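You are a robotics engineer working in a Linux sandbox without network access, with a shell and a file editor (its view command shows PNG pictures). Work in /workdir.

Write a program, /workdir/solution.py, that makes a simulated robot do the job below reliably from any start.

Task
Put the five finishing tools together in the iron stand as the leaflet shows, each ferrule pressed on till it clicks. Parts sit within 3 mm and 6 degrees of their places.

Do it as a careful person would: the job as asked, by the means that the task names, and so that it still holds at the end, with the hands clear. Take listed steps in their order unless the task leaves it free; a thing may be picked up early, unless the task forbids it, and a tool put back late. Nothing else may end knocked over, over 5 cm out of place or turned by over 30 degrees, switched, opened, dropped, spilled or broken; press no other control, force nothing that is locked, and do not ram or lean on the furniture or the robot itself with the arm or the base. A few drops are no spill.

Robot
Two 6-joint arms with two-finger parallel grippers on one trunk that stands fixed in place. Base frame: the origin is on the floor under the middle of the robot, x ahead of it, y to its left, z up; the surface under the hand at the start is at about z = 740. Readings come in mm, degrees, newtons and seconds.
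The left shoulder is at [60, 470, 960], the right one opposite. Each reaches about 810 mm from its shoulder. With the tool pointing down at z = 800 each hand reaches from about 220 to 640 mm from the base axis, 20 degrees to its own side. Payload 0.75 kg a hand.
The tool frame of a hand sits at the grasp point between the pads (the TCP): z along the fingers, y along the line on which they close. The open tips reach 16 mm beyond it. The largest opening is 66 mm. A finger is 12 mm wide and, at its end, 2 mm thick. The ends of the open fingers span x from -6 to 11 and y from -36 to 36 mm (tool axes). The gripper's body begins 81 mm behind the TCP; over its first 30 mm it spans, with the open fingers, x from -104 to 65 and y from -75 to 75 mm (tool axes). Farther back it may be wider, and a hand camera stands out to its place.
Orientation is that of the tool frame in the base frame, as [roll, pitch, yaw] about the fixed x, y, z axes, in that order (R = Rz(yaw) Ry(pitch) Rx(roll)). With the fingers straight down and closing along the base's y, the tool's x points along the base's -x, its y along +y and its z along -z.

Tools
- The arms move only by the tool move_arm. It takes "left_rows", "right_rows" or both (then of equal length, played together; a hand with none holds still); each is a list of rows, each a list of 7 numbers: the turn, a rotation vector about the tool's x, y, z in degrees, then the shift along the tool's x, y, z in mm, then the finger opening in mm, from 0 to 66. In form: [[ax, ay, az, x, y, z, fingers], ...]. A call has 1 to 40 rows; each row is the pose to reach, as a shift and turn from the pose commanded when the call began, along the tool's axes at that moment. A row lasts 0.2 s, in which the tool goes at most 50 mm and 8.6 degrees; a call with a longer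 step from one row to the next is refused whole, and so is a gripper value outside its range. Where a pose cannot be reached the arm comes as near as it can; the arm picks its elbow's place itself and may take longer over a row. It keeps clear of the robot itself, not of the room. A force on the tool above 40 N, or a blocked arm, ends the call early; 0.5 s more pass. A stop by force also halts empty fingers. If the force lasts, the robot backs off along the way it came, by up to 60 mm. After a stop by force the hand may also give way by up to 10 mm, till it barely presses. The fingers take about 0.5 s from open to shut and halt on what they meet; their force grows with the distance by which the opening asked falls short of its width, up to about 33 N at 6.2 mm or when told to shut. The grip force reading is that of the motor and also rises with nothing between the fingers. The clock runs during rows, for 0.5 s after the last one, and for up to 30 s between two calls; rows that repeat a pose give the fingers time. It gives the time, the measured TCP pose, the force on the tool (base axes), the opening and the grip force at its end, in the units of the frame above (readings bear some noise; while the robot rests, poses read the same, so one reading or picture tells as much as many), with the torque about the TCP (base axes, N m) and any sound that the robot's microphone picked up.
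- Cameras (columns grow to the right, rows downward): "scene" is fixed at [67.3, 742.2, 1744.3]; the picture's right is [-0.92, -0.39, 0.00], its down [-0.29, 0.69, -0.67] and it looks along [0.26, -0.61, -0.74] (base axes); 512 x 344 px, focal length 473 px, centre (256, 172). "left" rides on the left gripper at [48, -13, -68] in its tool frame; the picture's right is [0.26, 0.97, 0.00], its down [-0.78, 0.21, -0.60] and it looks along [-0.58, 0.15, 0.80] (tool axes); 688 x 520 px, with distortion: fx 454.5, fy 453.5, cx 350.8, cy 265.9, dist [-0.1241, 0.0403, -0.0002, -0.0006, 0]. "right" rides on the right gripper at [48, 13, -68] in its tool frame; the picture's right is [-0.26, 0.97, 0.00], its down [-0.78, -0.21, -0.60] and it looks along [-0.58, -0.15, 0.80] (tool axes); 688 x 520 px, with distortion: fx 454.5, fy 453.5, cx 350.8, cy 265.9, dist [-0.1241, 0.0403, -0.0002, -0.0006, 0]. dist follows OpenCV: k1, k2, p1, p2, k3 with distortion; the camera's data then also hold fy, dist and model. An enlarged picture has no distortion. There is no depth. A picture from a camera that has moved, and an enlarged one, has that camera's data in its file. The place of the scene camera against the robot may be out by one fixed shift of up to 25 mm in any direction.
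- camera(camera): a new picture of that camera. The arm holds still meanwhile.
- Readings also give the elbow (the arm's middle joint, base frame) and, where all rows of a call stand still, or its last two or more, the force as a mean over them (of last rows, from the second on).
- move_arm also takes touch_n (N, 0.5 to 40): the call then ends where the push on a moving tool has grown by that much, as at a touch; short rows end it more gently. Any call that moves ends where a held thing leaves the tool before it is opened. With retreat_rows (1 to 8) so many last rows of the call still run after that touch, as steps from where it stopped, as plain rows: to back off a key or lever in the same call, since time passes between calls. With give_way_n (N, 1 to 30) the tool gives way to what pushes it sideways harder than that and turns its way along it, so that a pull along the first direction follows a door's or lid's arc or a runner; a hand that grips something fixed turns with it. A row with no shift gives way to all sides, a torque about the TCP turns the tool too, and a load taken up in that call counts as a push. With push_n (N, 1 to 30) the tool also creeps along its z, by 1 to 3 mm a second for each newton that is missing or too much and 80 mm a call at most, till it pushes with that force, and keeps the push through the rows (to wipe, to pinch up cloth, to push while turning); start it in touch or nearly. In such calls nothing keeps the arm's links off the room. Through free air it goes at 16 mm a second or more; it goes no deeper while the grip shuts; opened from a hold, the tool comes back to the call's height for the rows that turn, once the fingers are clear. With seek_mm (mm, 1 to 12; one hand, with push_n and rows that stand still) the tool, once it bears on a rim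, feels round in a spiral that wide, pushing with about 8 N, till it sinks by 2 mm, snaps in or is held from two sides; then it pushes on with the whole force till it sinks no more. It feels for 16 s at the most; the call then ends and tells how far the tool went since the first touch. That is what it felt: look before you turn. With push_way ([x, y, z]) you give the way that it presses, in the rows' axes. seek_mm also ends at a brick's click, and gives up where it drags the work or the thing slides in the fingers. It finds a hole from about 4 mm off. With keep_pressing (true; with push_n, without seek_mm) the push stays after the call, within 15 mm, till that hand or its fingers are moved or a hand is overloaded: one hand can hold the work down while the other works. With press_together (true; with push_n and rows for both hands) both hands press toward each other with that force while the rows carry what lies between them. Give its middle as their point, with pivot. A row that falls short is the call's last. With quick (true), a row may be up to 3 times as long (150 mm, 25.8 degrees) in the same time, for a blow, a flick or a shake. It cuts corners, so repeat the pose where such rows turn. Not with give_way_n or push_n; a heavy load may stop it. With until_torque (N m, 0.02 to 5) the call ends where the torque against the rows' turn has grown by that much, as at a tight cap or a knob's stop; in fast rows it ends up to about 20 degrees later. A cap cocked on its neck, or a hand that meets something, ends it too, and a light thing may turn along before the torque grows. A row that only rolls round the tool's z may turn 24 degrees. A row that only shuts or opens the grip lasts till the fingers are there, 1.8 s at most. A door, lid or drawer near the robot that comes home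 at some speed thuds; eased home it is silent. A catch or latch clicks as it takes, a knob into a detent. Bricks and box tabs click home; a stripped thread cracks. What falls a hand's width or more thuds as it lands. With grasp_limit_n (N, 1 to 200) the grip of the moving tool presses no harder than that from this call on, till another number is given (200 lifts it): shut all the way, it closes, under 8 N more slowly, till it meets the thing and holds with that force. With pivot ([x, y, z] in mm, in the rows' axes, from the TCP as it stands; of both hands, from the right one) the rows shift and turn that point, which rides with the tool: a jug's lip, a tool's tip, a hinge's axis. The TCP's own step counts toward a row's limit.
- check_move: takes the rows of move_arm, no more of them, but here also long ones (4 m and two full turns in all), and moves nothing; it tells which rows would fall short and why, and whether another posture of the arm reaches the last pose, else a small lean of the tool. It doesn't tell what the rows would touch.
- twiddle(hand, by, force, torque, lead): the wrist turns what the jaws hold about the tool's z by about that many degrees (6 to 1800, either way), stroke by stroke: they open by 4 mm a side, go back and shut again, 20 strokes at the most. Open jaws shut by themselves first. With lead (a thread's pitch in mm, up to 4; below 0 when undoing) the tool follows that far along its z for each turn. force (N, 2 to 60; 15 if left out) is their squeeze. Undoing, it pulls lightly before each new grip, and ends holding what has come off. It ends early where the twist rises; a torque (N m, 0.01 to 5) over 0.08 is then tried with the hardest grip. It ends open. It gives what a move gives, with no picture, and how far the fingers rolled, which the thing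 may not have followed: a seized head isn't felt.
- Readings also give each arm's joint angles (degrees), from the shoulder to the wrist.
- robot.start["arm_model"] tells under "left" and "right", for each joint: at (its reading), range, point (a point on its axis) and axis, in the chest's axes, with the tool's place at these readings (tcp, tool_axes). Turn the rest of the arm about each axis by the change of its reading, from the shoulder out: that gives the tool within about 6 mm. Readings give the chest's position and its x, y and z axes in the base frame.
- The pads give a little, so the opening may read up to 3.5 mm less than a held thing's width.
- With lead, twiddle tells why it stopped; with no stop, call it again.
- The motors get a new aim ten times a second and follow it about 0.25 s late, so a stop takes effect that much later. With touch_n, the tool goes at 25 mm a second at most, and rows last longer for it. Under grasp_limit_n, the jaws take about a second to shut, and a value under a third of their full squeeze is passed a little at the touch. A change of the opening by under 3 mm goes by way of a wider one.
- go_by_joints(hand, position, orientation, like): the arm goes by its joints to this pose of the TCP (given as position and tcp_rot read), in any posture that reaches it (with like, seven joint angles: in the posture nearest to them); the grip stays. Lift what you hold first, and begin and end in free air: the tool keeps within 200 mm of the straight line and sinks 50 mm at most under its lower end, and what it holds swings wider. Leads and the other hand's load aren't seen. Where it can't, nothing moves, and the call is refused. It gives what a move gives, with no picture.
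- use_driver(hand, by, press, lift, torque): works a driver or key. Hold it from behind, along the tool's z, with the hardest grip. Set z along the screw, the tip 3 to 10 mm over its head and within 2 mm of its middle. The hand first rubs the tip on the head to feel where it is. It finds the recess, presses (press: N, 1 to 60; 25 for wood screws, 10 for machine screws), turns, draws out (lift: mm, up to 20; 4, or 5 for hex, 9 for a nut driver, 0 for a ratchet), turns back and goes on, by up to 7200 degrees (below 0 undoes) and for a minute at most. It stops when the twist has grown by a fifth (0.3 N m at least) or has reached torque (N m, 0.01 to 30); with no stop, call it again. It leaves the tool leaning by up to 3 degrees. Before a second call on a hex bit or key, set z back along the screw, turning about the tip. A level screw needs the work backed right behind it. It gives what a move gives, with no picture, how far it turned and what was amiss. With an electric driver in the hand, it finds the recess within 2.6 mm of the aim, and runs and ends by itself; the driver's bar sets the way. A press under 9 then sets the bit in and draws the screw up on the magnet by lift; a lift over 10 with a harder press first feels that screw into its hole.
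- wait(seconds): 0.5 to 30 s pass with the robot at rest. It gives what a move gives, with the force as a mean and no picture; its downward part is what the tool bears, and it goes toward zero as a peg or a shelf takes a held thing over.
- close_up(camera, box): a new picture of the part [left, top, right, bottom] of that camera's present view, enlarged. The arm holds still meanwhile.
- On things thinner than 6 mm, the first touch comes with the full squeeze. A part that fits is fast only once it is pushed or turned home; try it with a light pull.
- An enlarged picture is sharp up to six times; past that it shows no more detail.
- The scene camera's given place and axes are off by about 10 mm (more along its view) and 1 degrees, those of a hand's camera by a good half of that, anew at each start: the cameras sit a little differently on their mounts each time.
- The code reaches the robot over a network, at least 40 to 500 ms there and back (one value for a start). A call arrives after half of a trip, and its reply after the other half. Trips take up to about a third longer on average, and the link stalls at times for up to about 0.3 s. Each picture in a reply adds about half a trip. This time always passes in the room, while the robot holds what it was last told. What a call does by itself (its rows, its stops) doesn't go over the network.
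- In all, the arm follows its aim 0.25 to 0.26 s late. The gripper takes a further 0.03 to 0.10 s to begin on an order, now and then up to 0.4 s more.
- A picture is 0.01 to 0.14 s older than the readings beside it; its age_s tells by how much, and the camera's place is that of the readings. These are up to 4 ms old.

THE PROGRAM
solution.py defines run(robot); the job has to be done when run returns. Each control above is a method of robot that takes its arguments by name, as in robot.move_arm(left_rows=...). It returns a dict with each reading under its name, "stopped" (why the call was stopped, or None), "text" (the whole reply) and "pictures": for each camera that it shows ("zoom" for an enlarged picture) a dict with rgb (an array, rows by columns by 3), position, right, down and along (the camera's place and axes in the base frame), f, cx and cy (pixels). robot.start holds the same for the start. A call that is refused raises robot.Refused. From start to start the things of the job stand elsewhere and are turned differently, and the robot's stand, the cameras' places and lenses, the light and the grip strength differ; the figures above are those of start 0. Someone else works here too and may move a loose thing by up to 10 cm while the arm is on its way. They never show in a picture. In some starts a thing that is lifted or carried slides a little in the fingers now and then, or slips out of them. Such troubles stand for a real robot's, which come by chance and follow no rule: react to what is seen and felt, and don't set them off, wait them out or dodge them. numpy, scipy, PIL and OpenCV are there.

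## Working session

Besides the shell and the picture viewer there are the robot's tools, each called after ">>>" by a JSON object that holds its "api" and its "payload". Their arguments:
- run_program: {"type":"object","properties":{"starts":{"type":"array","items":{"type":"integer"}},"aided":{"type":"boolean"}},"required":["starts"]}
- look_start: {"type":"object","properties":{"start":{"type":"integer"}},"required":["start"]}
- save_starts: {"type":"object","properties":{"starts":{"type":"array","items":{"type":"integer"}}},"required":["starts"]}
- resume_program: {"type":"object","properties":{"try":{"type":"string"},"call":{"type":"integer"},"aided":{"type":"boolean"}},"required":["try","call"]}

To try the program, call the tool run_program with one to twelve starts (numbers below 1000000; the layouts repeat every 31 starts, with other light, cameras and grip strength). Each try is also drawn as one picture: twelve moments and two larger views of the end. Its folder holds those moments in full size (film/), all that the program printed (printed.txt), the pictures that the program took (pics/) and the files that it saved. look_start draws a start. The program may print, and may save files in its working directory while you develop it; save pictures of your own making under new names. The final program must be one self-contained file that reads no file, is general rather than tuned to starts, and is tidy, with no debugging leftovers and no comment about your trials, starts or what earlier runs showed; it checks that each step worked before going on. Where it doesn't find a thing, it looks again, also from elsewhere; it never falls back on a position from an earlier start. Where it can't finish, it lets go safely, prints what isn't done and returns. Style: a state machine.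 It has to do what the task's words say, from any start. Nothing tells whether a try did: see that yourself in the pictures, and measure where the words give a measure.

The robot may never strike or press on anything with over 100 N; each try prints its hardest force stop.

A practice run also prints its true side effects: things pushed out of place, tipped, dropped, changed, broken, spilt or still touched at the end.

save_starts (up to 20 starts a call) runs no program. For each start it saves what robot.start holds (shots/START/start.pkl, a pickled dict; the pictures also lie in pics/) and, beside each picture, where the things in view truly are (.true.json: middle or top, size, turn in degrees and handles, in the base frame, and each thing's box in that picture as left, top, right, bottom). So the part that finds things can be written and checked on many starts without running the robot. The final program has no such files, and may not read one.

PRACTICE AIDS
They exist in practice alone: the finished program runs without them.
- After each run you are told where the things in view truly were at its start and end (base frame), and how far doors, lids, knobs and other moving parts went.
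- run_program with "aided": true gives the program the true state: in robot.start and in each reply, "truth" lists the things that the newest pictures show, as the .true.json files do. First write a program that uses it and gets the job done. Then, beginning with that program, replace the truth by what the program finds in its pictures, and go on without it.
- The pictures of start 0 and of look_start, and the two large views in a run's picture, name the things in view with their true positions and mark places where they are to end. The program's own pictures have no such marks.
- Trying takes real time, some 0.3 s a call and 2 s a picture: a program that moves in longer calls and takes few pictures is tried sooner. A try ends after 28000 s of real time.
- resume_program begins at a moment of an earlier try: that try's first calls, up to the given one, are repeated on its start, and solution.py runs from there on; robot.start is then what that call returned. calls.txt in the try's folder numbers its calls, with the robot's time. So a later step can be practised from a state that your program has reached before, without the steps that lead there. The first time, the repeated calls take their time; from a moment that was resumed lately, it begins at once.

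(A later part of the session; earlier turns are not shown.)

```bash
cd /workdir; cat src/j_skill.py
```

```text
# ---------------------------------------------------------------------------------------------------------------------
# Skills: looking, travelling, picking up, setting down and fitting, with one hand at a time
# ---------------------------------------------------------------------------------------------------------------------

class Mishap(Exception):
    """Something went otherwise than planned, so the job takes stock anew."""


ROUGH, FAIR = tolerance(2, 2.5, 3, 4), tolerance(0.9, 0.8, 1.8, 2.5)
HOVER, DIP, MOST_DIPS = 2.9, 4.2, 12        # a part is lined up so high over a mouth, then aimed so deep below it


def excess(error):
    """The largest share of a weighted miss: aside, in height, in tilt or in turn."""
    return max(norm(error[:2]), abs(error[2]), norm(error[3:5]), abs(error[5]))


def squared(kind, tool, T):
    """The pose that a part at T takes when the fingers shut on it: centred between them, and square to them."""
    local = inv(tool) @ T
    axis = local[:3, 2]
    grip = local[:3, 3] + axis * np.clip((PINCH - local[:3, 3]) @ axis, 0, 2 * kind.shape.middle[2])
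    return tool @ pose(turn_onto(axis, unit(axis * [1, 0, 1])), grip * [1, 0, 1]) @ pose(None, -grip) @ local


def likeliest_spot(misses, capture):
    """How far aside of its believed place a mouth is best sought, given the spots at which dips have missed it."""
    spots = np.dstack(np.meshgrid(*[np.linspace(-3, 3, 31) * capture] * 2))
    chance = (1 + (norm(spots) / (0.8 * capture)) ** 2) ** -2.5
    for miss in misses:
        chance *= 1 - 0.7 * np.exp(-(norm(spots - miss) / capture) ** 4)
    return np.r_[spots.reshape(-1, 2)[cv2.GaussianBlur(chance, (0, 0), 4).argmax()], 0]


class Worker:
    def __init__(self, robot):
        self.robot = robot
        self.world = World(robot)
        self.hands = self.world.hands
        self.hand = self.hands[0]
        self.hint = None            # where something was last known to be before it went missing

    def obstacles(self, *without):
        return Obstacles([thing for thing in self.world.things if not thing.holder and thing not in without],
                         self.world.chart)

    # Looking

    def look(self, thorough=False):
        hand = self.hand
        reply = self.robot.camera(camera=hand.side)
        hand.read(reply)
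        shot = self.world.digest(hand, reply["pictures"][hand.side])
        self.world.discover(shot, thorough)
        return shot

    def look_closely(self, point, radius):
        """Takes an enlarged picture of so many mm round a point, as far as that is in view."""
        hand, lens = self.hand, self.hand.lens
        point = apply(inv(hand.camera()), point)
        half = np.clip(radius * lens.focal[0] / max(point[2], 40) / lens.size[1], 0.09, 0.4) * lens.size
        middle = np.clip(lens.project(point), half, lens.size - half)
        reply = self.robot.close_up(camera=hand.side, box=np.rint([*middle - half, *middle + half]).astype(int).tolist())
        hand.read(reply)
        return self.world.digest(hand, reply["pictures"]["zoom"])

    def study(self, head):
        """Looks closely at a head to tell its motif. Tells whether it is still taken to be what it was."""
        kind = head.kind
        shot = self.look_closely(head.middle, 36)
        if head in self.world.things:
            self.world.identify(shot, head)
        return head in self.world.things and head.kind is kind

    def go_to_view(self, point, distance, toward=-UP):
        """Brings the camera of the handier hand to where it sees a point. Tells whether one could."""
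        obstacles = self.obstacles()
        views = [(*plan_view(hand, obstacles, point, distance, unit(toward)), hand) for hand in self.hands]
        q, cost, hand = min(views, key=lambda view: view[1] + 1.0 * (view[2] is not self.hand))
        if np.isfinite(cost):
            self.use(hand)
            self.travel(q, OPEN)
        return np.isfinite(cost)

    # Moving

    def verify(self, done):
        """Raises a mishap where a move was stopped or the load is gone."""
        hand = self.hand
        if not done:
            hand.regain(10 * (hand.tool()[2, :3] if hand.load else -UP))
            raise Mishap("the move was stopped")
        if hand.slipped:
            raise Mishap("the part slipped out")

    def use(self, hand):
        if hand is not self.hand:
            self.travel(PARKED)
            self.hand = hand

    def travel(self, q, opening=None):
        hand = self.hand
        balls = gripper_balls(max(hand.width, opening or 0))
        if hand.load:
            balls = np.r_[balls, load_balls(hand.load.kind, hand.load.local)]
        path = plan_path(hand, self.obstacles(), q, balls) if within_limits(q) else None
        if path is None:
            raise Mishap("there is no way")
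        legs = [[via] for via, before in zip(path, [hand.q, *path]) if norm(via - before) > 1e-6]
        if opening is not None and len(legs) > 1 and opening != hand.opening:
            self.verify(hand.follow(legs[:1]))
            legs = legs[1:]
        hand.opening = hand.opening if opening is None else opening
        self.verify(hand.follow(legs))

    def glide(self, tool):
        """Goes straight to a tool pose near by."""
        start = self.hand.tool()
        path = self.hand.joints(np.array([nudged(start, gap(start, tool) * share) for share in (1 / 3, 2 / 3, 1)]))
        if not within_limits(path, -2 * DEG).all():
            raise Mishap("that is out of reach")
        self.verify(self.hand.follow([path], 12))

    def miss(self, tool, point):
        """The nudge about a point (tool frame) that would bring the tool to a pose."""
        return gap(self.hand.tool() @ pose(None, point), tool @ pose(None, point))

    def steer(self, tool, point, weights, tries):
        """Nudges the tool till its weighted miss of a pose is small."""
        hand = self.hand
        for _ in range(tries):
            error = weights @ self.miss(tool, point)
            if excess(error) < 1:
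                return
            self.verify(hand.nudge(cheapest_change(weights @ hand.motion(apply(hand.tool(), point)), error)))

    def approach(self, tool, point, way, stations, tolerances=ROUGH):
        """Closes in on a tool pose along a direction, making good the miss at each of some distances short of it."""
        for left in stations:
            via = shifted(tool, -way * left)
            if norm(self.miss(via, point)[:3]) > 7:
                self.glide(via)
            self.steer(via, point, np.diag(1 / (ROUGH if left else tolerances)), 4 if left else 10)

    def back_off(self):
        start = self.hand.tool()
        for distance in (7, 20, BACK_OFF):
            if within_limits(self.hand.joints(backed(start, distance))):
                self.glide(backed(start, distance))

    def rise(self, *heights):
        start = self.hand.tool()
        for height in heights:
            if within_limits(self.hand.joints(shifted(start, height * UP))):
                self.glide(shifted(start, height * UP))

    # Picking up and setting down

    def room_at(self, tool, obstacles, opening):
        """The room that is left at a tool pose and on the way to it."""
        way = np.array([backed(tool, distance) for distance in (0, 10, 22, 37)])
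        return obstacles.room(way, gripper_balls(opening)).min()

    def widest(self, tool, part, narrowest):
        """As wide an opening as leaves room."""
        obstacles, lowest = self.obstacles(part), headroom(tool, gripper_balls(0)) - 1
        for opening in narrowest + np.array([12, 8, 4]):
            if self.room_at(tool, obstacles, opening) > 3 and headroom(tool, gripper_balls(opening)) > lowest:
                return opening
        return narrowest

    def confirm(self, part, grasp, planned):
        """Looks whether a part is still where its grasp was planned."""
        self.hint = part.middle
        if not (self.look().fits.get(part) or self.look_closely(part.middle, 45).fits.get(part)):
            part.misses += 1
            raise Mishap("the part is not to be seen")
        drift = gap(planned, part.pose @ grasp)
        if norm(drift[:3]) > 5 or norm(drift[3:]) > 7 * DEG:
            raise Mishap("the part has moved")

    def grip(self, part, pick):
        """Goes to a part and shuts the fingers on it, having made sure that it is still there and the way free."""
        self.use(pick.hand)
        hand, kind, planned = self.hand, part.kind, part.pose @ pick.grasp
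        opening = self.widest(planned, part, kind.width + 6 + 14 * pick.askew)
        room = self.room_at(planned, self.obstacles(part), opening)
        self.travel(hand.joints(backed(planned, BACK_OFF)), opening)
        self.confirm(part, pick.grasp, planned)
        if kind.name in HEADS and part.loose and not self.study(part):
            raise Mishap("it is another head")
        clear = np.clip(22 - apply(inv(pick.grasp), kind.shape.corners)[:, 2].min(), 8, BACK_OFF)
        self.approach(part.pose @ pick.grasp, PINCH, planned[:3, 2], [clear])
        self.confirm(part, pick.grasp, planned)
        tool = part.pose @ pick.grasp
        if self.room_at(tool, self.obstacles(part), opening) < min(room, 0) - 4:
            raise Mishap("something is in the way")
        tool = shifted(tool, UP * max(0, 0.3 - headroom(tool, gripper_balls(kind.width))))
        self.approach(tool, PINCH, tool[:3, 2], [left for left in (18, 5) if left < clear - 4] + [0], kind.grip_tolerance)
        self.verify(hand.set_fingers(0))
        if abs(hand.width + 1.5 - kind.width) > 3.5:
            self.verify(hand.set_fingers(opening))
            raise Mishap("the fingers missed the part")
        hand.load = part
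        self.world.put(part, squared(kind, hand.tool(), part.pose), 1.5, holder=hand)

    def let_go(self, T, give, fitted=False):
        hand, part = self.hand, self.hand.load
        opening = self.widest(hand.tool(), part, part.kind.width + 6)
        hand.load = None
        self.world.put(part, T, give, fitted=fitted)
        self.hint = part.middle
        self.verify(hand.set_fingers(opening))
        self.back_off()

    def set_down(self, rest):
        """Lowers the held part onto the table till it goes no farther, and lets go of it."""
        hand, part = self.hand, self.hand.load
        tool = lambda: rest @ inv(part.local)
        off = lambda: part.middle - apply(rest, part.kind.shape.middle)
        self.travel(hand.joints(shifted(tool(), 22 * UP)))
        self.look()
        low = min(headroom(tool(), gripper_balls(hand.width)), 0)
        self.approach(shifted(tool(), -low * UP), apply(part.local, part.kind.shape.middle), -UP, (8, 2.5))
        for _ in range(3):
            if off()[2] + low < -0.5 or self.press(tool(), off()[2] + low + 1.5, FAIR) < 0.5:
                break
        self.let_go(shifted(rest, off() * [1, 1, 0]), 2.5)

    def press(self, tool, step, tolerances):
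        """Pushes the held part down by a step, on the upright line through a tool pose. Tells how far it went."""
        hand, part = self.hand, self.hand.load
        before = part.pose[2, 3]
        error = self.miss(tool, part.local[:3, 3])
        error[2] = -step
        J = hand.motion(part.pose[:3, 3])
        self.verify(hand.nudge(cheapest_change(J / tolerances[:, None], error / tolerances), False))
        return before - part.pose[2, 3]

    # Fitting

    def look_at_joint(self, mouth):
        """Looks how the held part stands to the mouth that it is to enter."""
        part = self.hand.load
        radius = 22 if part.kind is FERRULE else 40
        if part.kind is HANDLE or not self.look_closely(mouth[:3, 3] + 0.3 * radius * UP, radius).fits.get(part):
            self.look()
        if part.misses > 2:
            raise Mishap("the held part is not to be seen")

    def enter(self, place):
        """Lines the held part up just over its place and dips it, time and again, till it goes in."""
        hand, part = self.hand, self.hand.load
        kind = part.kind
        tolerances = tolerance(0.22 + 0.44 * kind.capture, 1.9, 2, 2.5 if kind.fold else 15)
        mouth = lambda: place() @ pose(None, kind.depth * UP)
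        tool = lambda shift: shifted(mouth(), shift) @ inv(part.local)
        off = lambda: (part.pose - mouth())[:3, 3]
        self.approach(tool(0 * UP), part.local[:3, 3], -UP, [11])
        if kind is FERRULE:
            self.look_at_joint(mouth())
        self.approach(tool(0 * UP), part.local[:3, 3], -UP, [5])
        misses = []
        for _ in range(MOST_DIPS):
            self.look_at_joint(mouth())
            aside = likeliest_spot(misses, kind.capture)
            dip = hand.motion(part.pose[:3, 3])[:3, 1]          # the shoulder alone dips the most steadily
            weights = np.diag(1 / tolerances)
            weights[:2, 2] = -dip[:2] / dip[2] / tolerances[:2]
            self.steer(tool(aside + dip / dip[2] * HOVER), part.local[:3, 3], weights, 10)
            self.verify(hand.nudge(np.eye(6)[1] * -(off()[2] + DIP) / dip[2], False))
            spot = off()[:2]
            if off()[2] > -2 and (norm(spot - aside[:2]) < 1.3 * kind.capture or abs(off()[2]) > 1):
                self.press(tool(np.r_[spot, 0]), 3.5, tolerances / [1, 1, 2, 1, 1, 1])
            if off()[2] < -2:
                return
            misses.append(spot)
            self.verify(hand.nudge(np.eye(6)[1] * (HOVER + 0.5 - off()[2]) / dip[2], False))
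        raise Mishap("the part does not go in")

    def push_home(self, place):
        """Pushes the held part down till it sits, and a ferrule till it has clicked."""
        hand, part = self.hand, self.hand.load
        tolerances = tolerance(0.6, 0.8, 1.2, 0.8 if part.kind.fold else 8)
        left = lambda: (part.pose - place())[2, 3]
        extra, clicks = 0.0, hand.clicks
        for _ in range(16):
            went = self.press(place() @ inv(part.local), np.clip(left() + 2.5, 2.5, 5) + extra, tolerances)
            part.clicked |= hand.clicks > clicks
            extra += 2 * (went < 0.7)
            sits = part.clicked if part.kind is FERRULE else left() < 2 and went < 0.7
            if sits or extra > 8 or left() < -3:
                break
        self.verify(hand.nudge(np.zeros(6), False))
        part.clicked |= hand.clicks > clicks
```

```bash
cd /workdir; cat src/k_job.py
```

```text
# ---------------------------------------------------------------------------------------------------------------------
# The job, as a state machine: each state does its work and returns the next one
# ---------------------------------------------------------------------------------------------------------------------

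# The leaflet's steps. A slot is a kind of part and the number of a socket.
STEPS = [[(HANDLE, k) for k in range(5)], [(FERRULE, k) for k in range(5)],
         *[[(HEADS[TOOLS[k][1]], k) for k in group] for group in ((0, 1, 2), (3, 4))]]
SLOTS = [slot for step in STEPS for slot in step]
SURVEY = [[(470, 70), (480, 230), (560, 130), (570, 320), (460, 410), (320, 380), (310, 220), (310, 60)],
          [(470, 40), (310, -30), (320, -210), (470, -210), (600, -230), (570, -60)]]
NO_FIT = np.full((2, 12, 2, len(HEADINGS)), np.inf)
MOST_STATES, MOST_MISHAPS, MOST_SEARCHES, MOST_MENDS, MOST_REVIEWS = 700, 40, 3, 4, 6


def slot_name(kind, k):
    return f"the {TOOLS[k][0]} tool's {kind.name}"


def suits(part, slot):
    return part.kind is slot[0] and (part.kind is not HANDLE or part.colour == COLOURS[slot[1]])


class Job(Worker):
    def __init__(self, robot):
        super().__init__(robot)
        self.fitted = {}                            # the part in each slot that is filled
        self.mends = dict.fromkeys(SLOTS, 0)
        self.shots = []                             # the pictures that the chart is carved from
        self.reachable = set()                      # the parts that are known not to get out of reach
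        self.part = self.pick = self.source = None  # the part at hand, its grasp and where it lay
        self.slot = self.turn = None                # where it is to go, and in which of the turns that look alike
        self.mishaps = self.searches = self.reviews = self.stand_doubts = 0

    def run(self):
        state = self.begin
        for _ in range(MOST_STATES):
            try:
                state = state()
            except (Mishap, self.robot.Refused):
                self.mishaps += 1
                state = self.recover if self.mishaps <= MOST_MISHAPS else None
            if state is None:
                break
        self.finish()

    # What belongs where

    def planned_place(self, kind, k):
        height = HANDLE.seat + (kind.seat if kind is not HANDLE else 0)
        return self.world.stand.pose @ pose(None, (SOCKETS[k], 0, height))

    def bearers(self, kind, k):
        """The fitted parts under a slot, from the bottom up."""
        return [self.fitted[slot] for slot in SLOTS[:SLOTS.index((kind, k))] if slot[1] == k and slot in self.fitted]

    def place(self, kind, k):
        """Where a part belongs, given where the top of its bearer is."""
        T = self.planned_place(kind, k)
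        for bearer in self.bearers(kind, k)[-1:]:
            T[:2, 3] = apply(bearer.pose, 2 * bearer.kind.shape.middle)[:2]
        return T

    def goal(self):
        return self.place(*self.slot) @ self.turn

    def loose(self):
        return [thing for thing in self.world.things if thing.loose]

    def candidates(self, slot):
        return sorted((part for part in self.loose() if suits(part, slot)), key=lambda part: not part.certain)

    def open_slots(self):
        return [slot for slot in SLOTS if slot not in self.fitted]

    def missing(self):
        slots = self.open_slots()
        ferrules = sum(kind is FERRULE for kind, _ in slots)
        return [slot for slot in slots
                if sum(part.certain for part in self.candidates(slot)) < (ferrules if slot[0] is FERRULE else 1)]

    # Finding

    def begin(self):
        for hand in self.hands:
            hand.jump(PARKED)
        return self.survey

    def survey_view(self, thorough=False):
        shot = self.look(thorough)
        for head in [thing for thing in self.loose() if thing.kind.name in HEADS and thing.close_looks < 2 + thorough]:
            if head in self.world.things and shot.plainly_shows(head):
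                self.study(head)
        return shot.shed()

    def survey(self):
        """Looks over the whole table with both hands, and charts it."""
        shots = []
        for hand, spots in zip(self.hands, SURVEY):
            self.use(hand)
            for spot in spots:
                q, cost = plan_view(hand, self.obstacles(), np.r_[spot, TABLE], 330, -UP)
                if np.isfinite(cost):
                    self.travel(q)
                    shots.append(self.survey_view())
        self.shots, self.world.chart = shots, Chart(shots)
        return self.find_stand

    def find_stand(self):
        """Makes sure of the stand and of the end at which its label is."""
        world = self.world
        for attempt in range(12):
            if world.stand_known:
                world.anchor()
                return self.choose
            if world.stand:
                side = 1 if attempt % 2 else -1
                point = apply(world.stand.pose, [85 * side, 24 * side, 20])
                found = self.go_to_view(point, 260 + 10 * attempt, -UP - side * world.stand.pose[:3, 1])
            else:
                found = self.go_to_view(np.array([430 + 90 * (attempt % 2), 300 - 80 * (attempt // 2), TABLE]), 380)
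            if found:
                self.look()
        return None

    def search_views(self):
        """Where to look for missing parts: at doubtful ones, round where one was last known to be, then all over."""
        kinds = [thing.kind for thing in self.world.things]
        for thing in self.loose():
            if not thing.certain or thing.kind.name in HEADS and kinds.count(thing.kind) > 1:
                yield thing.middle, 220, -UP
                yield thing.middle, 220, -UP - 0.7 * thing.pose[:3, 2] * [1, 1, 0] + [0.2, 0.2, 0]
        if self.hint is not None:
            for step in ((0, 0), (0, 110), (-110, 0), (0, -110), (90, 0)):
                yield np.r_[self.hint[:2] + step, TABLE], 280, -UP
        slant = 0.35 * rz(2.1 * self.searches)[0]
        for spot in itertools.chain(*SURVEY):
            yield np.r_[spot, TABLE] - 90 * slant, 300, slant - UP

    def search(self):
        self.searches += 1
        shots = []
        for view in self.search_views():
            if self.missing() and self.go_to_view(*view):
                shots.append(self.survey_view(thorough=True))
        if not self.fitted:
            self.world.chart = Chart(self.shots + shots)
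        if not self.missing():
            self.searches = 0
        return self.choose

    # Choosing

    def best_pick(self, part, fits=NO_FIT, obstacles=None, least=0.5, count=3000):
        obstacles = obstacles or self.obstacles(part)
        if part.kind is FERRULE and part.pose[2, 2] < 0.5:      # either end of a lying one may become its top
            twin = part.pose @ pose(rx(np.pi), 2 * FERRULE.shape.middle)
            costs = [Pick(self.hands, obstacles, FERRULE, T, fits, 30, least, count).cost for T in (part.pose, twin)]
            part.local = twin if costs[1] < costs[0] else part.local
        return Pick(self.hands, obstacles, part.kind, part.pose, fits, 8 + 4 * part.relays, least, count + self.mishaps)

    def fitting_costs(self, slot, obstacles):
        return [fitting_costs(hand, obstacles, slot[0], self.place(*slot)) for hand in self.hands]

    def take(self, part, pick, slot=None):
        self.part, self.pick, self.slot = part, pick, slot
        return self.pick_up

    def choose(self):
        """Chooses the next part of the leaflet's present step, and the grasp for it."""
        world, slots = self.world, self.open_slots()
        if not slots:
            return self.review
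        if not world.stand_known:
            return self.find_stand
        step = next([slot for slot in step if slot in slots] for step in STEPS if set(step) & set(slots))
        ready = [slot for slot in step if self.candidates(slot)]
        if self.missing() and (not self.searches or not ready and self.searches < MOST_SEARCHES):
            return self.search
        if not ready:
            return None
        state = self.fetch_early() if step[0][0] is HANDLE else None
        if state:
            return state
        options = []
        for slot in ready[:1] if step[0][0] is FERRULE else ready:
            fits = self.fitting_costs(slot, self.obstacles())
            for part in self.candidates(slot):
                pick = self.best_pick(part, fits)
                options.append((pick.cost + 1.5 * (pick.hand is not self.hand), part, pick, slot))
                if options[-1][0] < 6:
                    return self.take(part, pick, slot)
        cost, part, pick, slot = min(options, key=lambda option: option[0])
        return self.take(part, pick, slot) if cost < 16 else self.work_free(part, slot)

    def fetch_early(self):
        """Takes up a part that will be out of reach once the tools stand in the way."""
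        tools = [Thing(kind, self.planned_place(kind, k)) for kind, k in STEPS[0] + STEPS[2]]
        for part in self.loose():
            if part.kind is not HANDLE and part.certain and part not in self.reachable:
                stays = [thing for thing in self.world.things if thing.kind is not HANDLE and thing is not part]
                later = Obstacles(stays + tools[:5 if part.kind is FERRULE else 8], self.world.chart)
                if part.relays < 2 and self.best_pick(part, obstacles=later).cost > 15 + 4 * part.relays:
                    state = self.work_free(part, None)
                    if state:
                        return state
                self.reachable.add(part)
        return None

    def work_free(self, part, slot):
        """Takes up a part that is hard to get at, or first a neighbour that is in the way."""
        pick = self.best_pick(part, count=10000)
        if pick.cost > 18:
            for other in sorted(self.loose(), key=lambda other: norm(other.middle - part.middle))[1:4]:
                without = self.best_pick(part, obstacles=self.obstacles(part, other), count=6000)
                if other.relays < 3 and without.cost < pick.cost - 4 and self.best_pick(other).hand:
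                    return self.take(other, self.best_pick(other))
        for least in (-2, -5):
            if not pick.hand:
                pick = self.best_pick(part, least=least, count=15000)
        return self.take(part, pick, slot) if pick.hand else None

    # Handling

    def pick_up(self):
        self.turn = None
        self.grip(self.part, self.pick)
        self.source = self.part.pose
        self.rise(8, 35)
        return self.weigh_up

    def weigh_up(self):
        """Sees how the part lies in the hand, and whether it can be fitted so."""
        part = self.part
        if part.kind.name in HEADS:
            self.study(part)
        else:
            self.look()
        return self.fit if self.choose_turn() < 7 + 5 * part.relays else self.relay

    def choose_turn(self):
        """Chooses in which of its like turns the held part is best fitted, and tells the cost of that."""
        part = self.part
        if not self.slot or not suits(part, self.slot):
            return np.inf
        turns = alike(part.kind, np.eye(4))
        tools = self.place(*self.slot) @ turns @ inv(part.local)
        costs = gripping_cost(self.hand, self.obstacles(), tools, part.kind.width, 0.0)
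        self.turn = turns[costs.argmin()]
        return costs.min()

    def relay(self):
        """Sets the part down where it can be taken up better, unless it can be fitted as well straight away."""
        part, now = self.part, self.obstacles()
        things = [thing for thing in self.world.things if not thing.holder]
        later = Obstacles(things + [Thing(HANDLE, self.planned_place(*slot)) for slot in STEPS[0]], self.world.chart)
        slot = next(slot for slot in self.open_slots() + SLOTS if suits(part, slot))
        cost, rest = plan_relay(self.hands, self.hand, now, later, part.kind, inv(part.local),
                                self.fitting_costs(slot, now))
        if self.choose_turn() < cost + 3:
            return self.fit
        part.relays, self.turn = part.relays + 1, None
        self.set_down(self.source if rest is None else rest)
        self.look()
        return self.choose

    def fit(self):
        """Carries the part over its place and enters it."""
        part = self.part
        self.travel(self.hand.joints(shifted(self.goal(), (part.kind.depth + 20) * UP) @ inv(part.local)))
        if not (self.look().fits.get(self.world.stand) or self.fitted or self.stand_doubts > 1):
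            return self.doubt_stand
        self.enter(self.goal)
        return self.seat

    def doubt_stand(self):
        """Puts the part back, and looks whether the empty stand is still where it was."""
        stand = self.world.stand
        self.stand_doubts, self.turn = self.stand_doubts + 1, None
        self.set_down(self.source)
        if self.go_to_view(stand.middle, 330) and not self.look().fits.get(stand):
            self.world.forget(stand)
        return self.choose

    def depth(self):
        """How deep the held part is in its place, or over it; minus infinity where it is elsewhere."""
        off = None if self.turn is None else (self.part.pose - self.goal())[:3, 3]
        return self.part.kind.depth - off[2] if off is not None and norm(off[:2]) < 6 else -np.inf

    def seat(self):
        self.push_home(self.goal)
        if self.depth() < self.part.kind.safe_depth and not self.part.clicked:
            raise Mishap("the part sticks")
        return self.release

    def release(self):
        """Leaves the part in its place. All but a ferrule sink home by their own weight."""
        part, goal, left = self.part, self.goal(), self.part.kind.depth - self.depth()
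        T = pose(turn_onto(part.pose[:3, 2], goal[:3, 2]) @ part.pose[:3, :3], goal[:3, 3])
        proud = part.kind is FERRULE and not part.clicked
        self.fitted[self.slot], self.turn = part, None
        self.let_go(shifted(T, proud * np.clip(left, 0, 10) * UP), 6 if proud or left > 2.5 else 1.5, fitted=True)
        return self.check

    # Checking

    def fault(self, slot):
        """What is amiss with a fitted part, if anything."""
        part = self.fitted[slot]
        off = inv(self.planned_place(*slot)) @ part.pose
        if norm(off[:2, 3]) > 5 or off[2, 2] < 0.98 or off[2, 3] > part.kind.depth - 1:
            return "out"
        if not part.clicked if part.kind is FERRULE else off[2, 3] > 3:
            return "high"
        if part.kind.fold and abs(wrap(heading(off[:2, 0]), 2 * np.pi / part.kind.fold)) > 3 * DEG:
            return "turned"
        return None

    def check(self):
        """Looks whether the part sits as it should."""
        slot = self.slot
        part = self.fitted[slot]
        seen = self.look().fits.get(part)
        if part.kind is not HANDLE:
            seen = self.look_closely(part.middle, 40).fits.get(part) or seen
        for side in (-0.6, 0.6, 0):
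            if not seen and self.go_to_view(part.middle, 200, side * self.world.stand.pose[:3, 1] - UP):
                seen = self.look().fits.get(part) or self.look_closely(part.middle, 45).fits.get(part)
        fault = self.fault(slot) if seen else "out"
        if fault == "out":
            self.hint = part.middle
            self.world.forget(self.fitted.pop(slot))
        elif fault and self.mends[slot] < MOST_MENDS:
            return self.mend
        return self.choose

    def mend(self):
        """Takes a fitted part again where it sits, to push it home or to turn it right."""
        slot = self.slot
        part = self.part = self.fitted[slot]
        self.mends[slot] += 1
        places = alike(part.kind, self.place(*slot))
        goal = places[np.trace(inv(part.pose) @ places, axis1=1, axis2=2).argmax()]
        obstacles, grasps = self.obstacles(part, *self.bearers(*slot)), part.kind.grasps.reshape(-1, 4, 4)
        costs = np.array([sum(gripping_cost(hand, obstacles, T @ grasps, part.kind.width, 0.0) for T in (part.pose, goal))
                          for hand in self.hands])
        if not np.isfinite(costs.min()):
            return self.choose
        which, best = np.unravel_index(costs.argmin(), costs.shape)
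        self.grip(part, SimpleNamespace(hand=self.hands[which], grasp=grasps[best], askew=0))
        del self.fitted[slot]
        self.turn = inv(self.place(*slot)) @ goal
        self.look_closely(part.middle, 36)
        lifted = shifted(self.goal(), UP * max(part.kind.depth - self.depth(), 1.5))
        if part.kind.fold:
            self.steer(lifted @ inv(part.local), part.local[:3, 3], np.diag(1 / tolerance(1.2, 1.5, 2, 1)), 6)
        return self.seat

    def review(self):
        """Looks over all five tools once more."""
        self.reviews += 1
        for slot in SLOTS[-5:]:
            head = self.fitted[slot]
            if self.go_to_view(head.middle, 200):
                self.look()
                self.look_closely(head.middle, 40)
            if (head.misses > 1 or self.fault(slot)) and self.mends[slot] < MOST_MENDS and self.reviews < MOST_REVIEWS:
                self.slot = slot
                return self.check
        return None

    # When things go wrong

    def recover(self):
        """Gets clear after a mishap and takes stock."""
        hand, part, world = self.hand, self.hand.load, self.world
        if part and self.depth() > (-25 if hand.slipped else part.kind.safe_depth):
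            return self.release
        if hand.slipped:
            self.hint, hand.load = part.middle, None
            world.forget(part)
        elif part:
            part.troubles += 1
            self.rise(8, 35)
            self.slot = self.slot if part.troubles % 2 else None
            return self.weigh_up
        if hand.opening == 0:
            self.verify(hand.set_fingers(30))
        self.back_off()
        self.look()
        for thing in self.loose():
            if thing.misses > 1:
                world.forget(thing)
        return self.check if self.slot in self.fitted else self.choose if self.shots else self.survey

    def finish(self):
        """Lets go of whatever is held, takes the hands clear and tells what is not done."""
        for _ in range(3):
            try:
                if self.hand.load and self.depth() > self.part.kind.safe_depth:
                    self.release()
                elif self.hand.load and not self.hand.slipped:
                    self.set_down(self.source)
                self.hand.load = None
                self.travel(PARKED)
                break
            except (Mishap, self.robot.Refused):
                continue
        undone = [slot_name(*slot) for slot in SLOTS if slot not in self.fitted or self.fault(slot)]
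        if undone:
            print("Not done:", ", ".join(undone))


def run(robot):
    Job(robot).run()
```

```bash
cd /workdir; cat src/f_belief.py src/e_models.py
```

```text
# ---------------------------------------------------------------------------------------------------------------------
# The belief: where hands, cameras and things truly are, kept in one Kalman filter
# ---------------------------------------------------------------------------------------------------------------------

def spread(shift, turn):
    """The covariance of a nudge, from its standard deviations in mm and in degrees."""
    return np.diag(np.r_[np.broadcast_to(shift, 3), np.broadcast_to(turn, 3) * DEG] ** 2)


def transport(lever):
    """Turns a nudge about one point into the same nudge about the point that lies so far off."""
    A = np.eye(6)
    A[:3, 3:] = np.cross(lever, np.eye(3))
    return A


def in_axes(R):
    return np.kron(np.eye(2), R)


class Belief:
    def __init__(self):
        self.P = np.zeros((0, 0))
        self.members = []

    def add(self, member, covariance):
        member.block = slice(len(self.P), len(self.P) + len(covariance))
        self.P = np.pad(self.P, (0, len(covariance)))
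        self.P[member.block, member.block] = covariance
        self.members.append(member)

    def remove(self, member):
        self.P = np.delete(np.delete(self.P, member.block, 0), member.block, 1)
        self.members.remove(member)
        start = 0
        for other in self.members:
            other.block = slice(start, start + other.block.stop - other.block.start)
            start = other.block.stop

    def loosen(self, member, covariance):
        self.P[member.block, member.block] += covariance

    def reset(self, member, covariance):
        self.P[member.block] = self.P[:, member.block] = 0
        self.loosen(member, covariance)

    def rows(self, member, J):
        H = np.zeros((len(J), len(self.P)))
        H[:, member.block] = J if member in self.members else 0
        return H

    def update(self, observe, information):
        """An iterated Kalman step. observe() gives what is still unexplained, and its Jacobian."""
        done = np.zeros(len(self.P))
        for _ in range(3):
            rest, H = observe()
            gain = self.P @ H.T @ np.linalg.solve(information @ H @ self.P @ H.T + np.eye(len(H)), information)
            step = gain @ (rest + H @ done) - done
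            done += step
            for member in self.members:
                member.correct(step[member.block])
        self.P -= gain @ H @ self.P
        self.P = (self.P + self.P.T) / 2


class Hand(Arm):
    """An arm with the errors of its readings: joint offsets, local drift, flex, its base and its camera's mount."""

    DRIFT = np.array([0.03, 0.04, 0.05, 0.08, 0.08, 0.08]) * DEG
    DOUBT = np.r_[np.array([1, 1, 1, 3, 3, 3.5]) * DEG, DRIFT, [0.25] * 6, 5, 5, 1.5, 0.6 * DEG, 0.6 * DEG, 0,
                  [6] * 3, [0.6 * DEG] * 3]

    def __init__(self, robot, side, belief):
        super().__init__(robot, side)
        self.belief = belief
        self.offsets, self.drift, self.flex = np.zeros((3, 6))
        self.origin = self.base
        self.lens = Picture(robot.start["pictures"][side])
        self.mount = inv(links(self.base, self.q)[-1]) @ self.lens.given
        self.seen_at = self.q
        self.table_tint = None      # as its camera shows it
        self.finger_views = 0
        self.load = None
        belief.add(self, np.diag(self.DOUBT ** 2))

    @property
    def slipped(self):
        return bool(self.load) and self.width < 3

    def correct(self, step):
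        self.offsets, self.drift = self.offsets + step[:6], self.drift + step[6:12]
        self.flex = self.flex + step[12:18]
        self.origin, self.mount = nudged(self.origin, step[18:24]), nudged(self.mount, step[24:])

    def frames(self, q):
        return links(self.origin, q + self.offsets + self.drift + self.flex * sag(q))

    def tool(self, q=None):
        return self.frames(self.q if q is None else q)[-1]

    def joints(self, T):
        """The readings at which the tool truly has a pose."""
        q = joints_for(self.origin, T) - self.offsets - self.drift
        return q - self.flex * sag(q)

    def tool_rows(self, point):
        """How the errors nudge the tool about a point."""
        J = self.motion(point)
        return self.belief.rows(self, np.c_[J, J, J * sag(self.q), transport(point - self.origin[:3, 3]), J * 0])

    def motion(self, point):
        """How each joint nudges the tool about a point."""
        frames = self.frames(self.q)
        return transport(point - frames[-1][:3, 3]) @ jacobian(frames)

    def camera(self):
        return self.tool() @ self.mount

    def camera_rows(self, point):
        J = transport(point - self.camera()[:3, 3]) @ in_axes(self.tool()[:3, :3])
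        return self.tool_rows(point) + self.belief.rows(self, np.c_[np.zeros((6, 24)), J])

    def note_view(self):
        """The drift holds only near the posture in which it was seen."""
        keep = 0.98 * np.exp(-norm(self.q - self.seen_at) / (25 * DEG))
        self.seen_at, self.drift = self.q, self.drift * keep
        rows = slice(self.block.start + 6, self.block.start + 12)
        self.belief.P[rows] *= keep
        self.belief.P[:, rows] *= keep
        fresh = self.DOUBT ** 2 * 0.006 ** 2 * (1 - keep)
        fresh[6:12] = self.DRIFT ** 2 * (1 - keep ** 2)
        self.belief.loosen(self, np.diag(fresh))


class Thing:
    """Something on the table, in the stand or, with a holder, in a hand. Its pose is then in the tool's frame."""

    def __init__(self, kind, T, colour=None):
        self.kind, self.local, self.colour = kind, T, colour
        self.hits = self.misses = 0         # how often pictures showed it, and how often they have not since
        self.likeness = {}                  # the evidence for each motif of a head, or each colour of a handle
        self.close_looks = self.relays = self.troubles = 0
        self.clicked = False
        self.holder = None
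        self.fitted = False
        self.block = slice(0, 0)            # its place in the belief

    @property
    def name(self):
        return f"{self.colour or ''} {self.kind.name}".strip()

    @property
    def certain(self):
        return self.hits > 1 and (self.close_looks > 0 or self.kind.name not in HEADS)

    @property
    def loose(self):
        return not (self.holder or self.fitted or self.kind is STAND)

    @property
    def pose(self):
        return self.holder.tool() @ self.local if self.holder else self.local

    @property
    def middle(self):
        return apply(self.pose, self.kind.shape.middle)

    @property
    def freedom(self):
        """The covariance of how it may give by about a mm."""
        if self.holder:
            lever = transport(self.local[:3, 3] - PINCH)
            return lever @ spread((1, 0.3, 1), (1.5, 3.5, 1.5)) @ lever.T
        if self.fitted:
            return spread((0.3, 0.3, 0.25), (0.15, 0.15, 3))
        if self.kind is STAND:
            return spread((1, 1, 0.005), (0.002, 0.002, 0.5))
        if abs(self.local[2, 2]) > 0.97:
            return spread((1, 1, 0.01), (0.02, 0.02, 4))
        return spread((1, 1, 0.3), (1.5, 1.5, 2.5))

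    def correct(self, step):
        axis = self.local[:3, 2]
        idle = axis * (axis @ step[3:]) * (self.kind.fold == 0)       # a round thing's spin cannot be seen
        self.local = nudged(self.local, step - np.r_[0, 0, 0, idle])

    def rows(self, belief):
        """How the errors nudge it."""
        if not self.holder:
            return belief.rows(self, np.eye(6))
        return self.holder.tool_rows(self.pose[:3, 3]) + belief.rows(self, in_axes(self.holder.tool()[:3, :3]))
# ---------------------------------------------------------------------------------------------------------------------
# The things. A part's frame has z along its axis, from its lower end as it sits in the stand.
# ---------------------------------------------------------------------------------------------------------------------

TOOLS = [("red", "star"), ("yellow", "ring"), ("green", "bar"), ("blue", "cross"), ("white", "triangle")]
SOCKETS = [-100.0, -50.0, 0.0, 50.0, 100.0]     # along the stand's x, from the label, which is on its -y side
LABEL = np.array([(x, -24, z) for x in range(-115, -80, 4) for z in (12, 14, 19, 24, 26)], float)
STAND_HEIGHT, SOCKET_DEPTH = 34.0, 24.0
HANDLE_LENGTH, TENON_LENGTH, TANG_LENGTH = 90.0, 13.4, 20.0
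PINCH = np.array([3.8, 0.0, 12.5])              # where the finger tips bear on a part (tool frame)
HEADINGS = np.arange(60) * 6 * DEG


def polygon(radius, count, first=90):
    return circle(radius, count) @ rz(first * DEG)[:2, :2].T


def stand_shape():
    rings = [level(rectangle(250, 48), 2.8), level(rectangle(250, 48), 33.2), level(rectangle(248.4, 46.4), 34)]
    shape = Shape().loft(rings, creases=(1,))
    for x in SOCKETS:
        shape.rim(12.4, 32.8, centre=(x, 0))
    return shape.solid(rings[0], level(rectangle(250, 48), 32.5))


def handle_shape():
    shoulder = HANDLE_LENGTH - TENON_LENGTH
    body = [(10.9, 0), (11.8, 0.8), (11.8, 52), (11.3, 60), (10.25, 67), (9.9, 71), (9.9, shoulder)]
    tenon = [(7.5, shoulder), (7.5, HANDLE_LENGTH)]
    shape = Shape().turned(body + tenon, creases=(7,)).rim(3.37, HANDLE_LENGTH)
    return shape.turned_solid(body).turned_solid(tenon)


def ferrule_shape():
    shape = Shape().turned([(9.84, 0), (9.84, 13.5)], creases=(0, 1))
    shape.rim(7.73, 13.5, wall=1).rim(7.73, 0, facing=-1, wall=1)
    for k in range(12):
        shape.solid(*[level(circle(r, 12)[[k - 1, k]], z) for r in (8.0, 9.9) for z in (0, 13.5)])
    return shape


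def head_shape(motif, plate, bore=None):
    tang = [(1.1, 0.25), (2.1, 0.85), (2.7, 1.8), (2.95, 2.95), (2.95, TANG_LENGTH)]
    shank = [(6.5, TANG_LENGTH), (6.5, 38.1)]
    root = polygon(6.5, len(plate), heading(plate[0] + plate[1]) / DEG - 180 / len(plate))
    flare = [level(root, 38.1), level(plate, 45), level(plate, 48)]
    face = [level(motif, 48), level(motif, 51.1)]
    shape = Shape().turned(tang + shank, creases=(4, 5, 6)).loft(flare, creases=(2,)).loft(face, creases=(0, 1))
    if bore:
        shape.rim(bore, 51.1)
    shape.turned_solid(tang).turned_solid(shank).solid(*flare)
    for ends in zip(motif, np.roll(motif, 1, 0)) if len(motif) in (10, 12) else [motif]:
        shape.solid(*[level(np.r_[ends, [[0, 0]]], z) for z in (48, 51.1)])
    return shape


def blunted(outline, cut):
    ends = [outline + cut * unit(np.roll(outline, way, 0) - outline) for way in (1, -1)]
    return np.stack(ends, 1).reshape(-1, 2)


def star_outline(outer, inner):
    return np.stack([polygon(outer, 5), polygon(inner, 5, 126)], 1).reshape(-1, 2)


def cross_outline(length, width):
    arm = np.array([[length, -width], [length, width], [width, width]])
    return np.concatenate([arm @ rz(k * np.pi / 2)[:2, :2].T for k in range(4)])


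def finger_rings(side):
    sections = [(-19.4, 18.76, 5.0, 24.5, -35), (-1.08, 8.77, -0.11, 1.74, 15.82)]
    return [level(np.array([[x1, y0], [x1, y1], [x0, y1], [x0, y0]])[::side] * [1, side], z)
            for x0, x1, y0, y1, z in sections]


@lru_cache(64)
def finger_shape(opening):
    """Both fingers, as far as the hand's camera sees them."""
    shape = Shape()
    for side in (1, -1):
        rings = [ring + [0, side * opening / 2, 0] for ring in finger_rings(side)]
        root = level(rectangle(54, 25) + [2, side * (opening / 2 + 18.5)], -44)
        shape.loft(rings).solid(*rings).solid(rings[0], root, root - 14 * UP)
    shape.edges = shape.edges[shape.edges[:, [2, 5]].min(1) > -22]
    return shape


def finger_points():
    """Points on the +y finger of the shut gripper, each with the room that it needs."""
    base, tip = finger_rings(1)
    points = []
    for z in (15.8, 12, 8, 3, -3, -10, -18, -26, -35, -46, -60):
        a, b, c, d = tip + (base - tip) * (15.82 - max(z, -46)) / 50.82
        ring = np.r_[[a, d], np.linspace(b, c, 3 + int((16 - z) / 24))]
        points.append(np.c_[ring[:, :2], np.full(len(ring), z), np.full(len(ring), 0.05 * (16 - z))])
    return np.concatenate(points)


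FINGER = finger_points()
GRIPPER = np.array([(x, y, -89, 16) for x in (-7, 9) for y in range(-65, 66, 13)]
                   + [(x, y, z, 17) for x, z in ((-100, -122), (-87, -116), (-73, -110)) for y in (-13, 0, 13)]
                   + [(26, 0, -94, 16), (42, 0, -90, 17), (56, 14, -82, 19), (56, -14, -82, 19), (-12, 0, -118, 34),
                      (-48, 0, -115, 23), (-90, 0, -135, 28), (0, 0, -152, 45), (0, 0, -200, 48)], float)


def gripper_balls(opening):
    finger = FINGER + [0, opening / 2, 0, 0]
    return np.r_[finger, finger * [1, -1, 1, 1], GRIPPER]


def resting(shape, R):
    """The pose of a shape that is turned by R and rests on the table, with its middle over the origin."""
    middle = R @ shape.middle
    return pose(R, [-middle[0], -middle[1], TABLE - (shape.corners @ R[2]).min()])


def lying(shape, roll, balance):
    """How a shape comes to rest on its side, given the height of its centre of mass."""
    options = [resting(shape, ry(tilt * DEG) @ rz(roll * DEG)) for tilt in range(70, 91)]
    return min(options, key=lambda T: apply(T, [0, 0, balance])[2])


def tolerance(aside, height, tilt, turn):
    return np.array([aside, aside, height, tilt * DEG, tilt * DEG, turn * DEG])


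@dataclass(eq=False)
class Kind:
    name: str
    shape: Shape
    rests: list = ()                # the poses in which it rests on the table, the usual one first
    fold: int = 1                   # how many turns about its axis look alike; 0 for all


@dataclass(eq=False, kw_only=True)
class Part(Kind):
    grip: float                     # the height at which the fingers take it
    width: float                    # its width there
    grip_tolerance: np.ndarray
    lean_range: np.ndarray          # the angles between the fingers and its axis at which it can be held
    leans: np.ndarray               # those at which it can be fitted
    seat: float                     # the height of its place on its bearer
    depth: float                    # how deep the two engage
    safe_depth: float               # from which depth on it may be let go
    capture: float                  # how far off the middle it still goes in

    def __post_init__(self):
        self.natural_lean = np.arccos(self.rests[0][2, 2])
        self.most_askew = 0.6 if self.natural_lean else 0.35
        self.grasps = self.grasp(*np.meshgrid(self.leans, [0, np.pi], HEADINGS, indexing="ij"))

    def grasp(self, lean, roll, around):
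        """Tool poses in the part's frame. Rolled by 0 the camera is below the fingers, by pi above them."""
        tools = spin(2, around) @ spin(1, np.pi - lean) @ spin(2, roll) @ pose(None, -PINCH)
        tools[..., 2, 3] += self.grip - np.clip(self.leans[0] - lean, 0, 0.3) * 17      # steep ones shun a flare
        return tools


def head_kind(name, fold, rolls, *outlines):
    shape = head_shape(*outlines)
    return Part(name, shape, [lying(shape, roll, 34) for roll in rolls] + [resting(shape, ry(np.pi))], fold,
                grip=29, width=13, grip_tolerance=tolerance(1.1, 0.8, 2.2, 3),
                lean_range=np.array([42, 140]) * DEG, leans=np.arange(63, 92, 7) * DEG,
                seat=HANDLE_LENGTH - TANG_LENGTH, depth=TANG_LENGTH, safe_depth=12, capture=1.3)


def round_kind(name, shape, **details):
    return Part(name, shape, [resting(shape, np.eye(3)), resting(shape, ry(np.pi / 2))], 0, **details)


STAND = Kind("stand", stand_shape(), [pose(None, (0, 0, TABLE))])
HANDLE = round_kind("handle", handle_shape(), grip=56, width=23.5, grip_tolerance=tolerance(1.6, 2, 3, 4),
                    lean_range=np.array([0, 84]) * DEG, leans=np.arange(0, 81, 8) * DEG,
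                    seat=STAND_HEIGHT - SOCKET_DEPTH, depth=SOCKET_DEPTH, safe_depth=14, capture=2.4)
FERRULE = round_kind("ferrule", ferrule_shape(), grip=8.5, width=19.7, grip_tolerance=tolerance(1.1, 1, 2.2, 5),
                     lean_range=np.array([0, 74]) * DEG, leans=np.arange(0, 71, 7) * DEG,
                     seat=HANDLE_LENGTH - TENON_LENGTH, depth=TENON_LENGTH, safe_depth=4, capture=0.75)
HEADS = {kind.name: kind for kind in (
    head_kind("star", 5, [90], star_outline(13, 5.55), blunted(polygon(14.4, 5), 0.7)),
    head_kind("ring", 0, [0], circle(11.7), circle(12.5), 7.0),
    head_kind("bar", 2, [90], rectangle(30, 6.2), rectangle(32, 7.4)),
    head_kind("cross", 4, [0, 45], cross_outline(12, 3), np.delete(cross_outline(13, 3.7), [2, 5, 8, 11], 0)),
    head_kind("triangle", 3, [90], polygon(13.5, 3), blunted(polygon(15.2, 3), 0.8)))}
```

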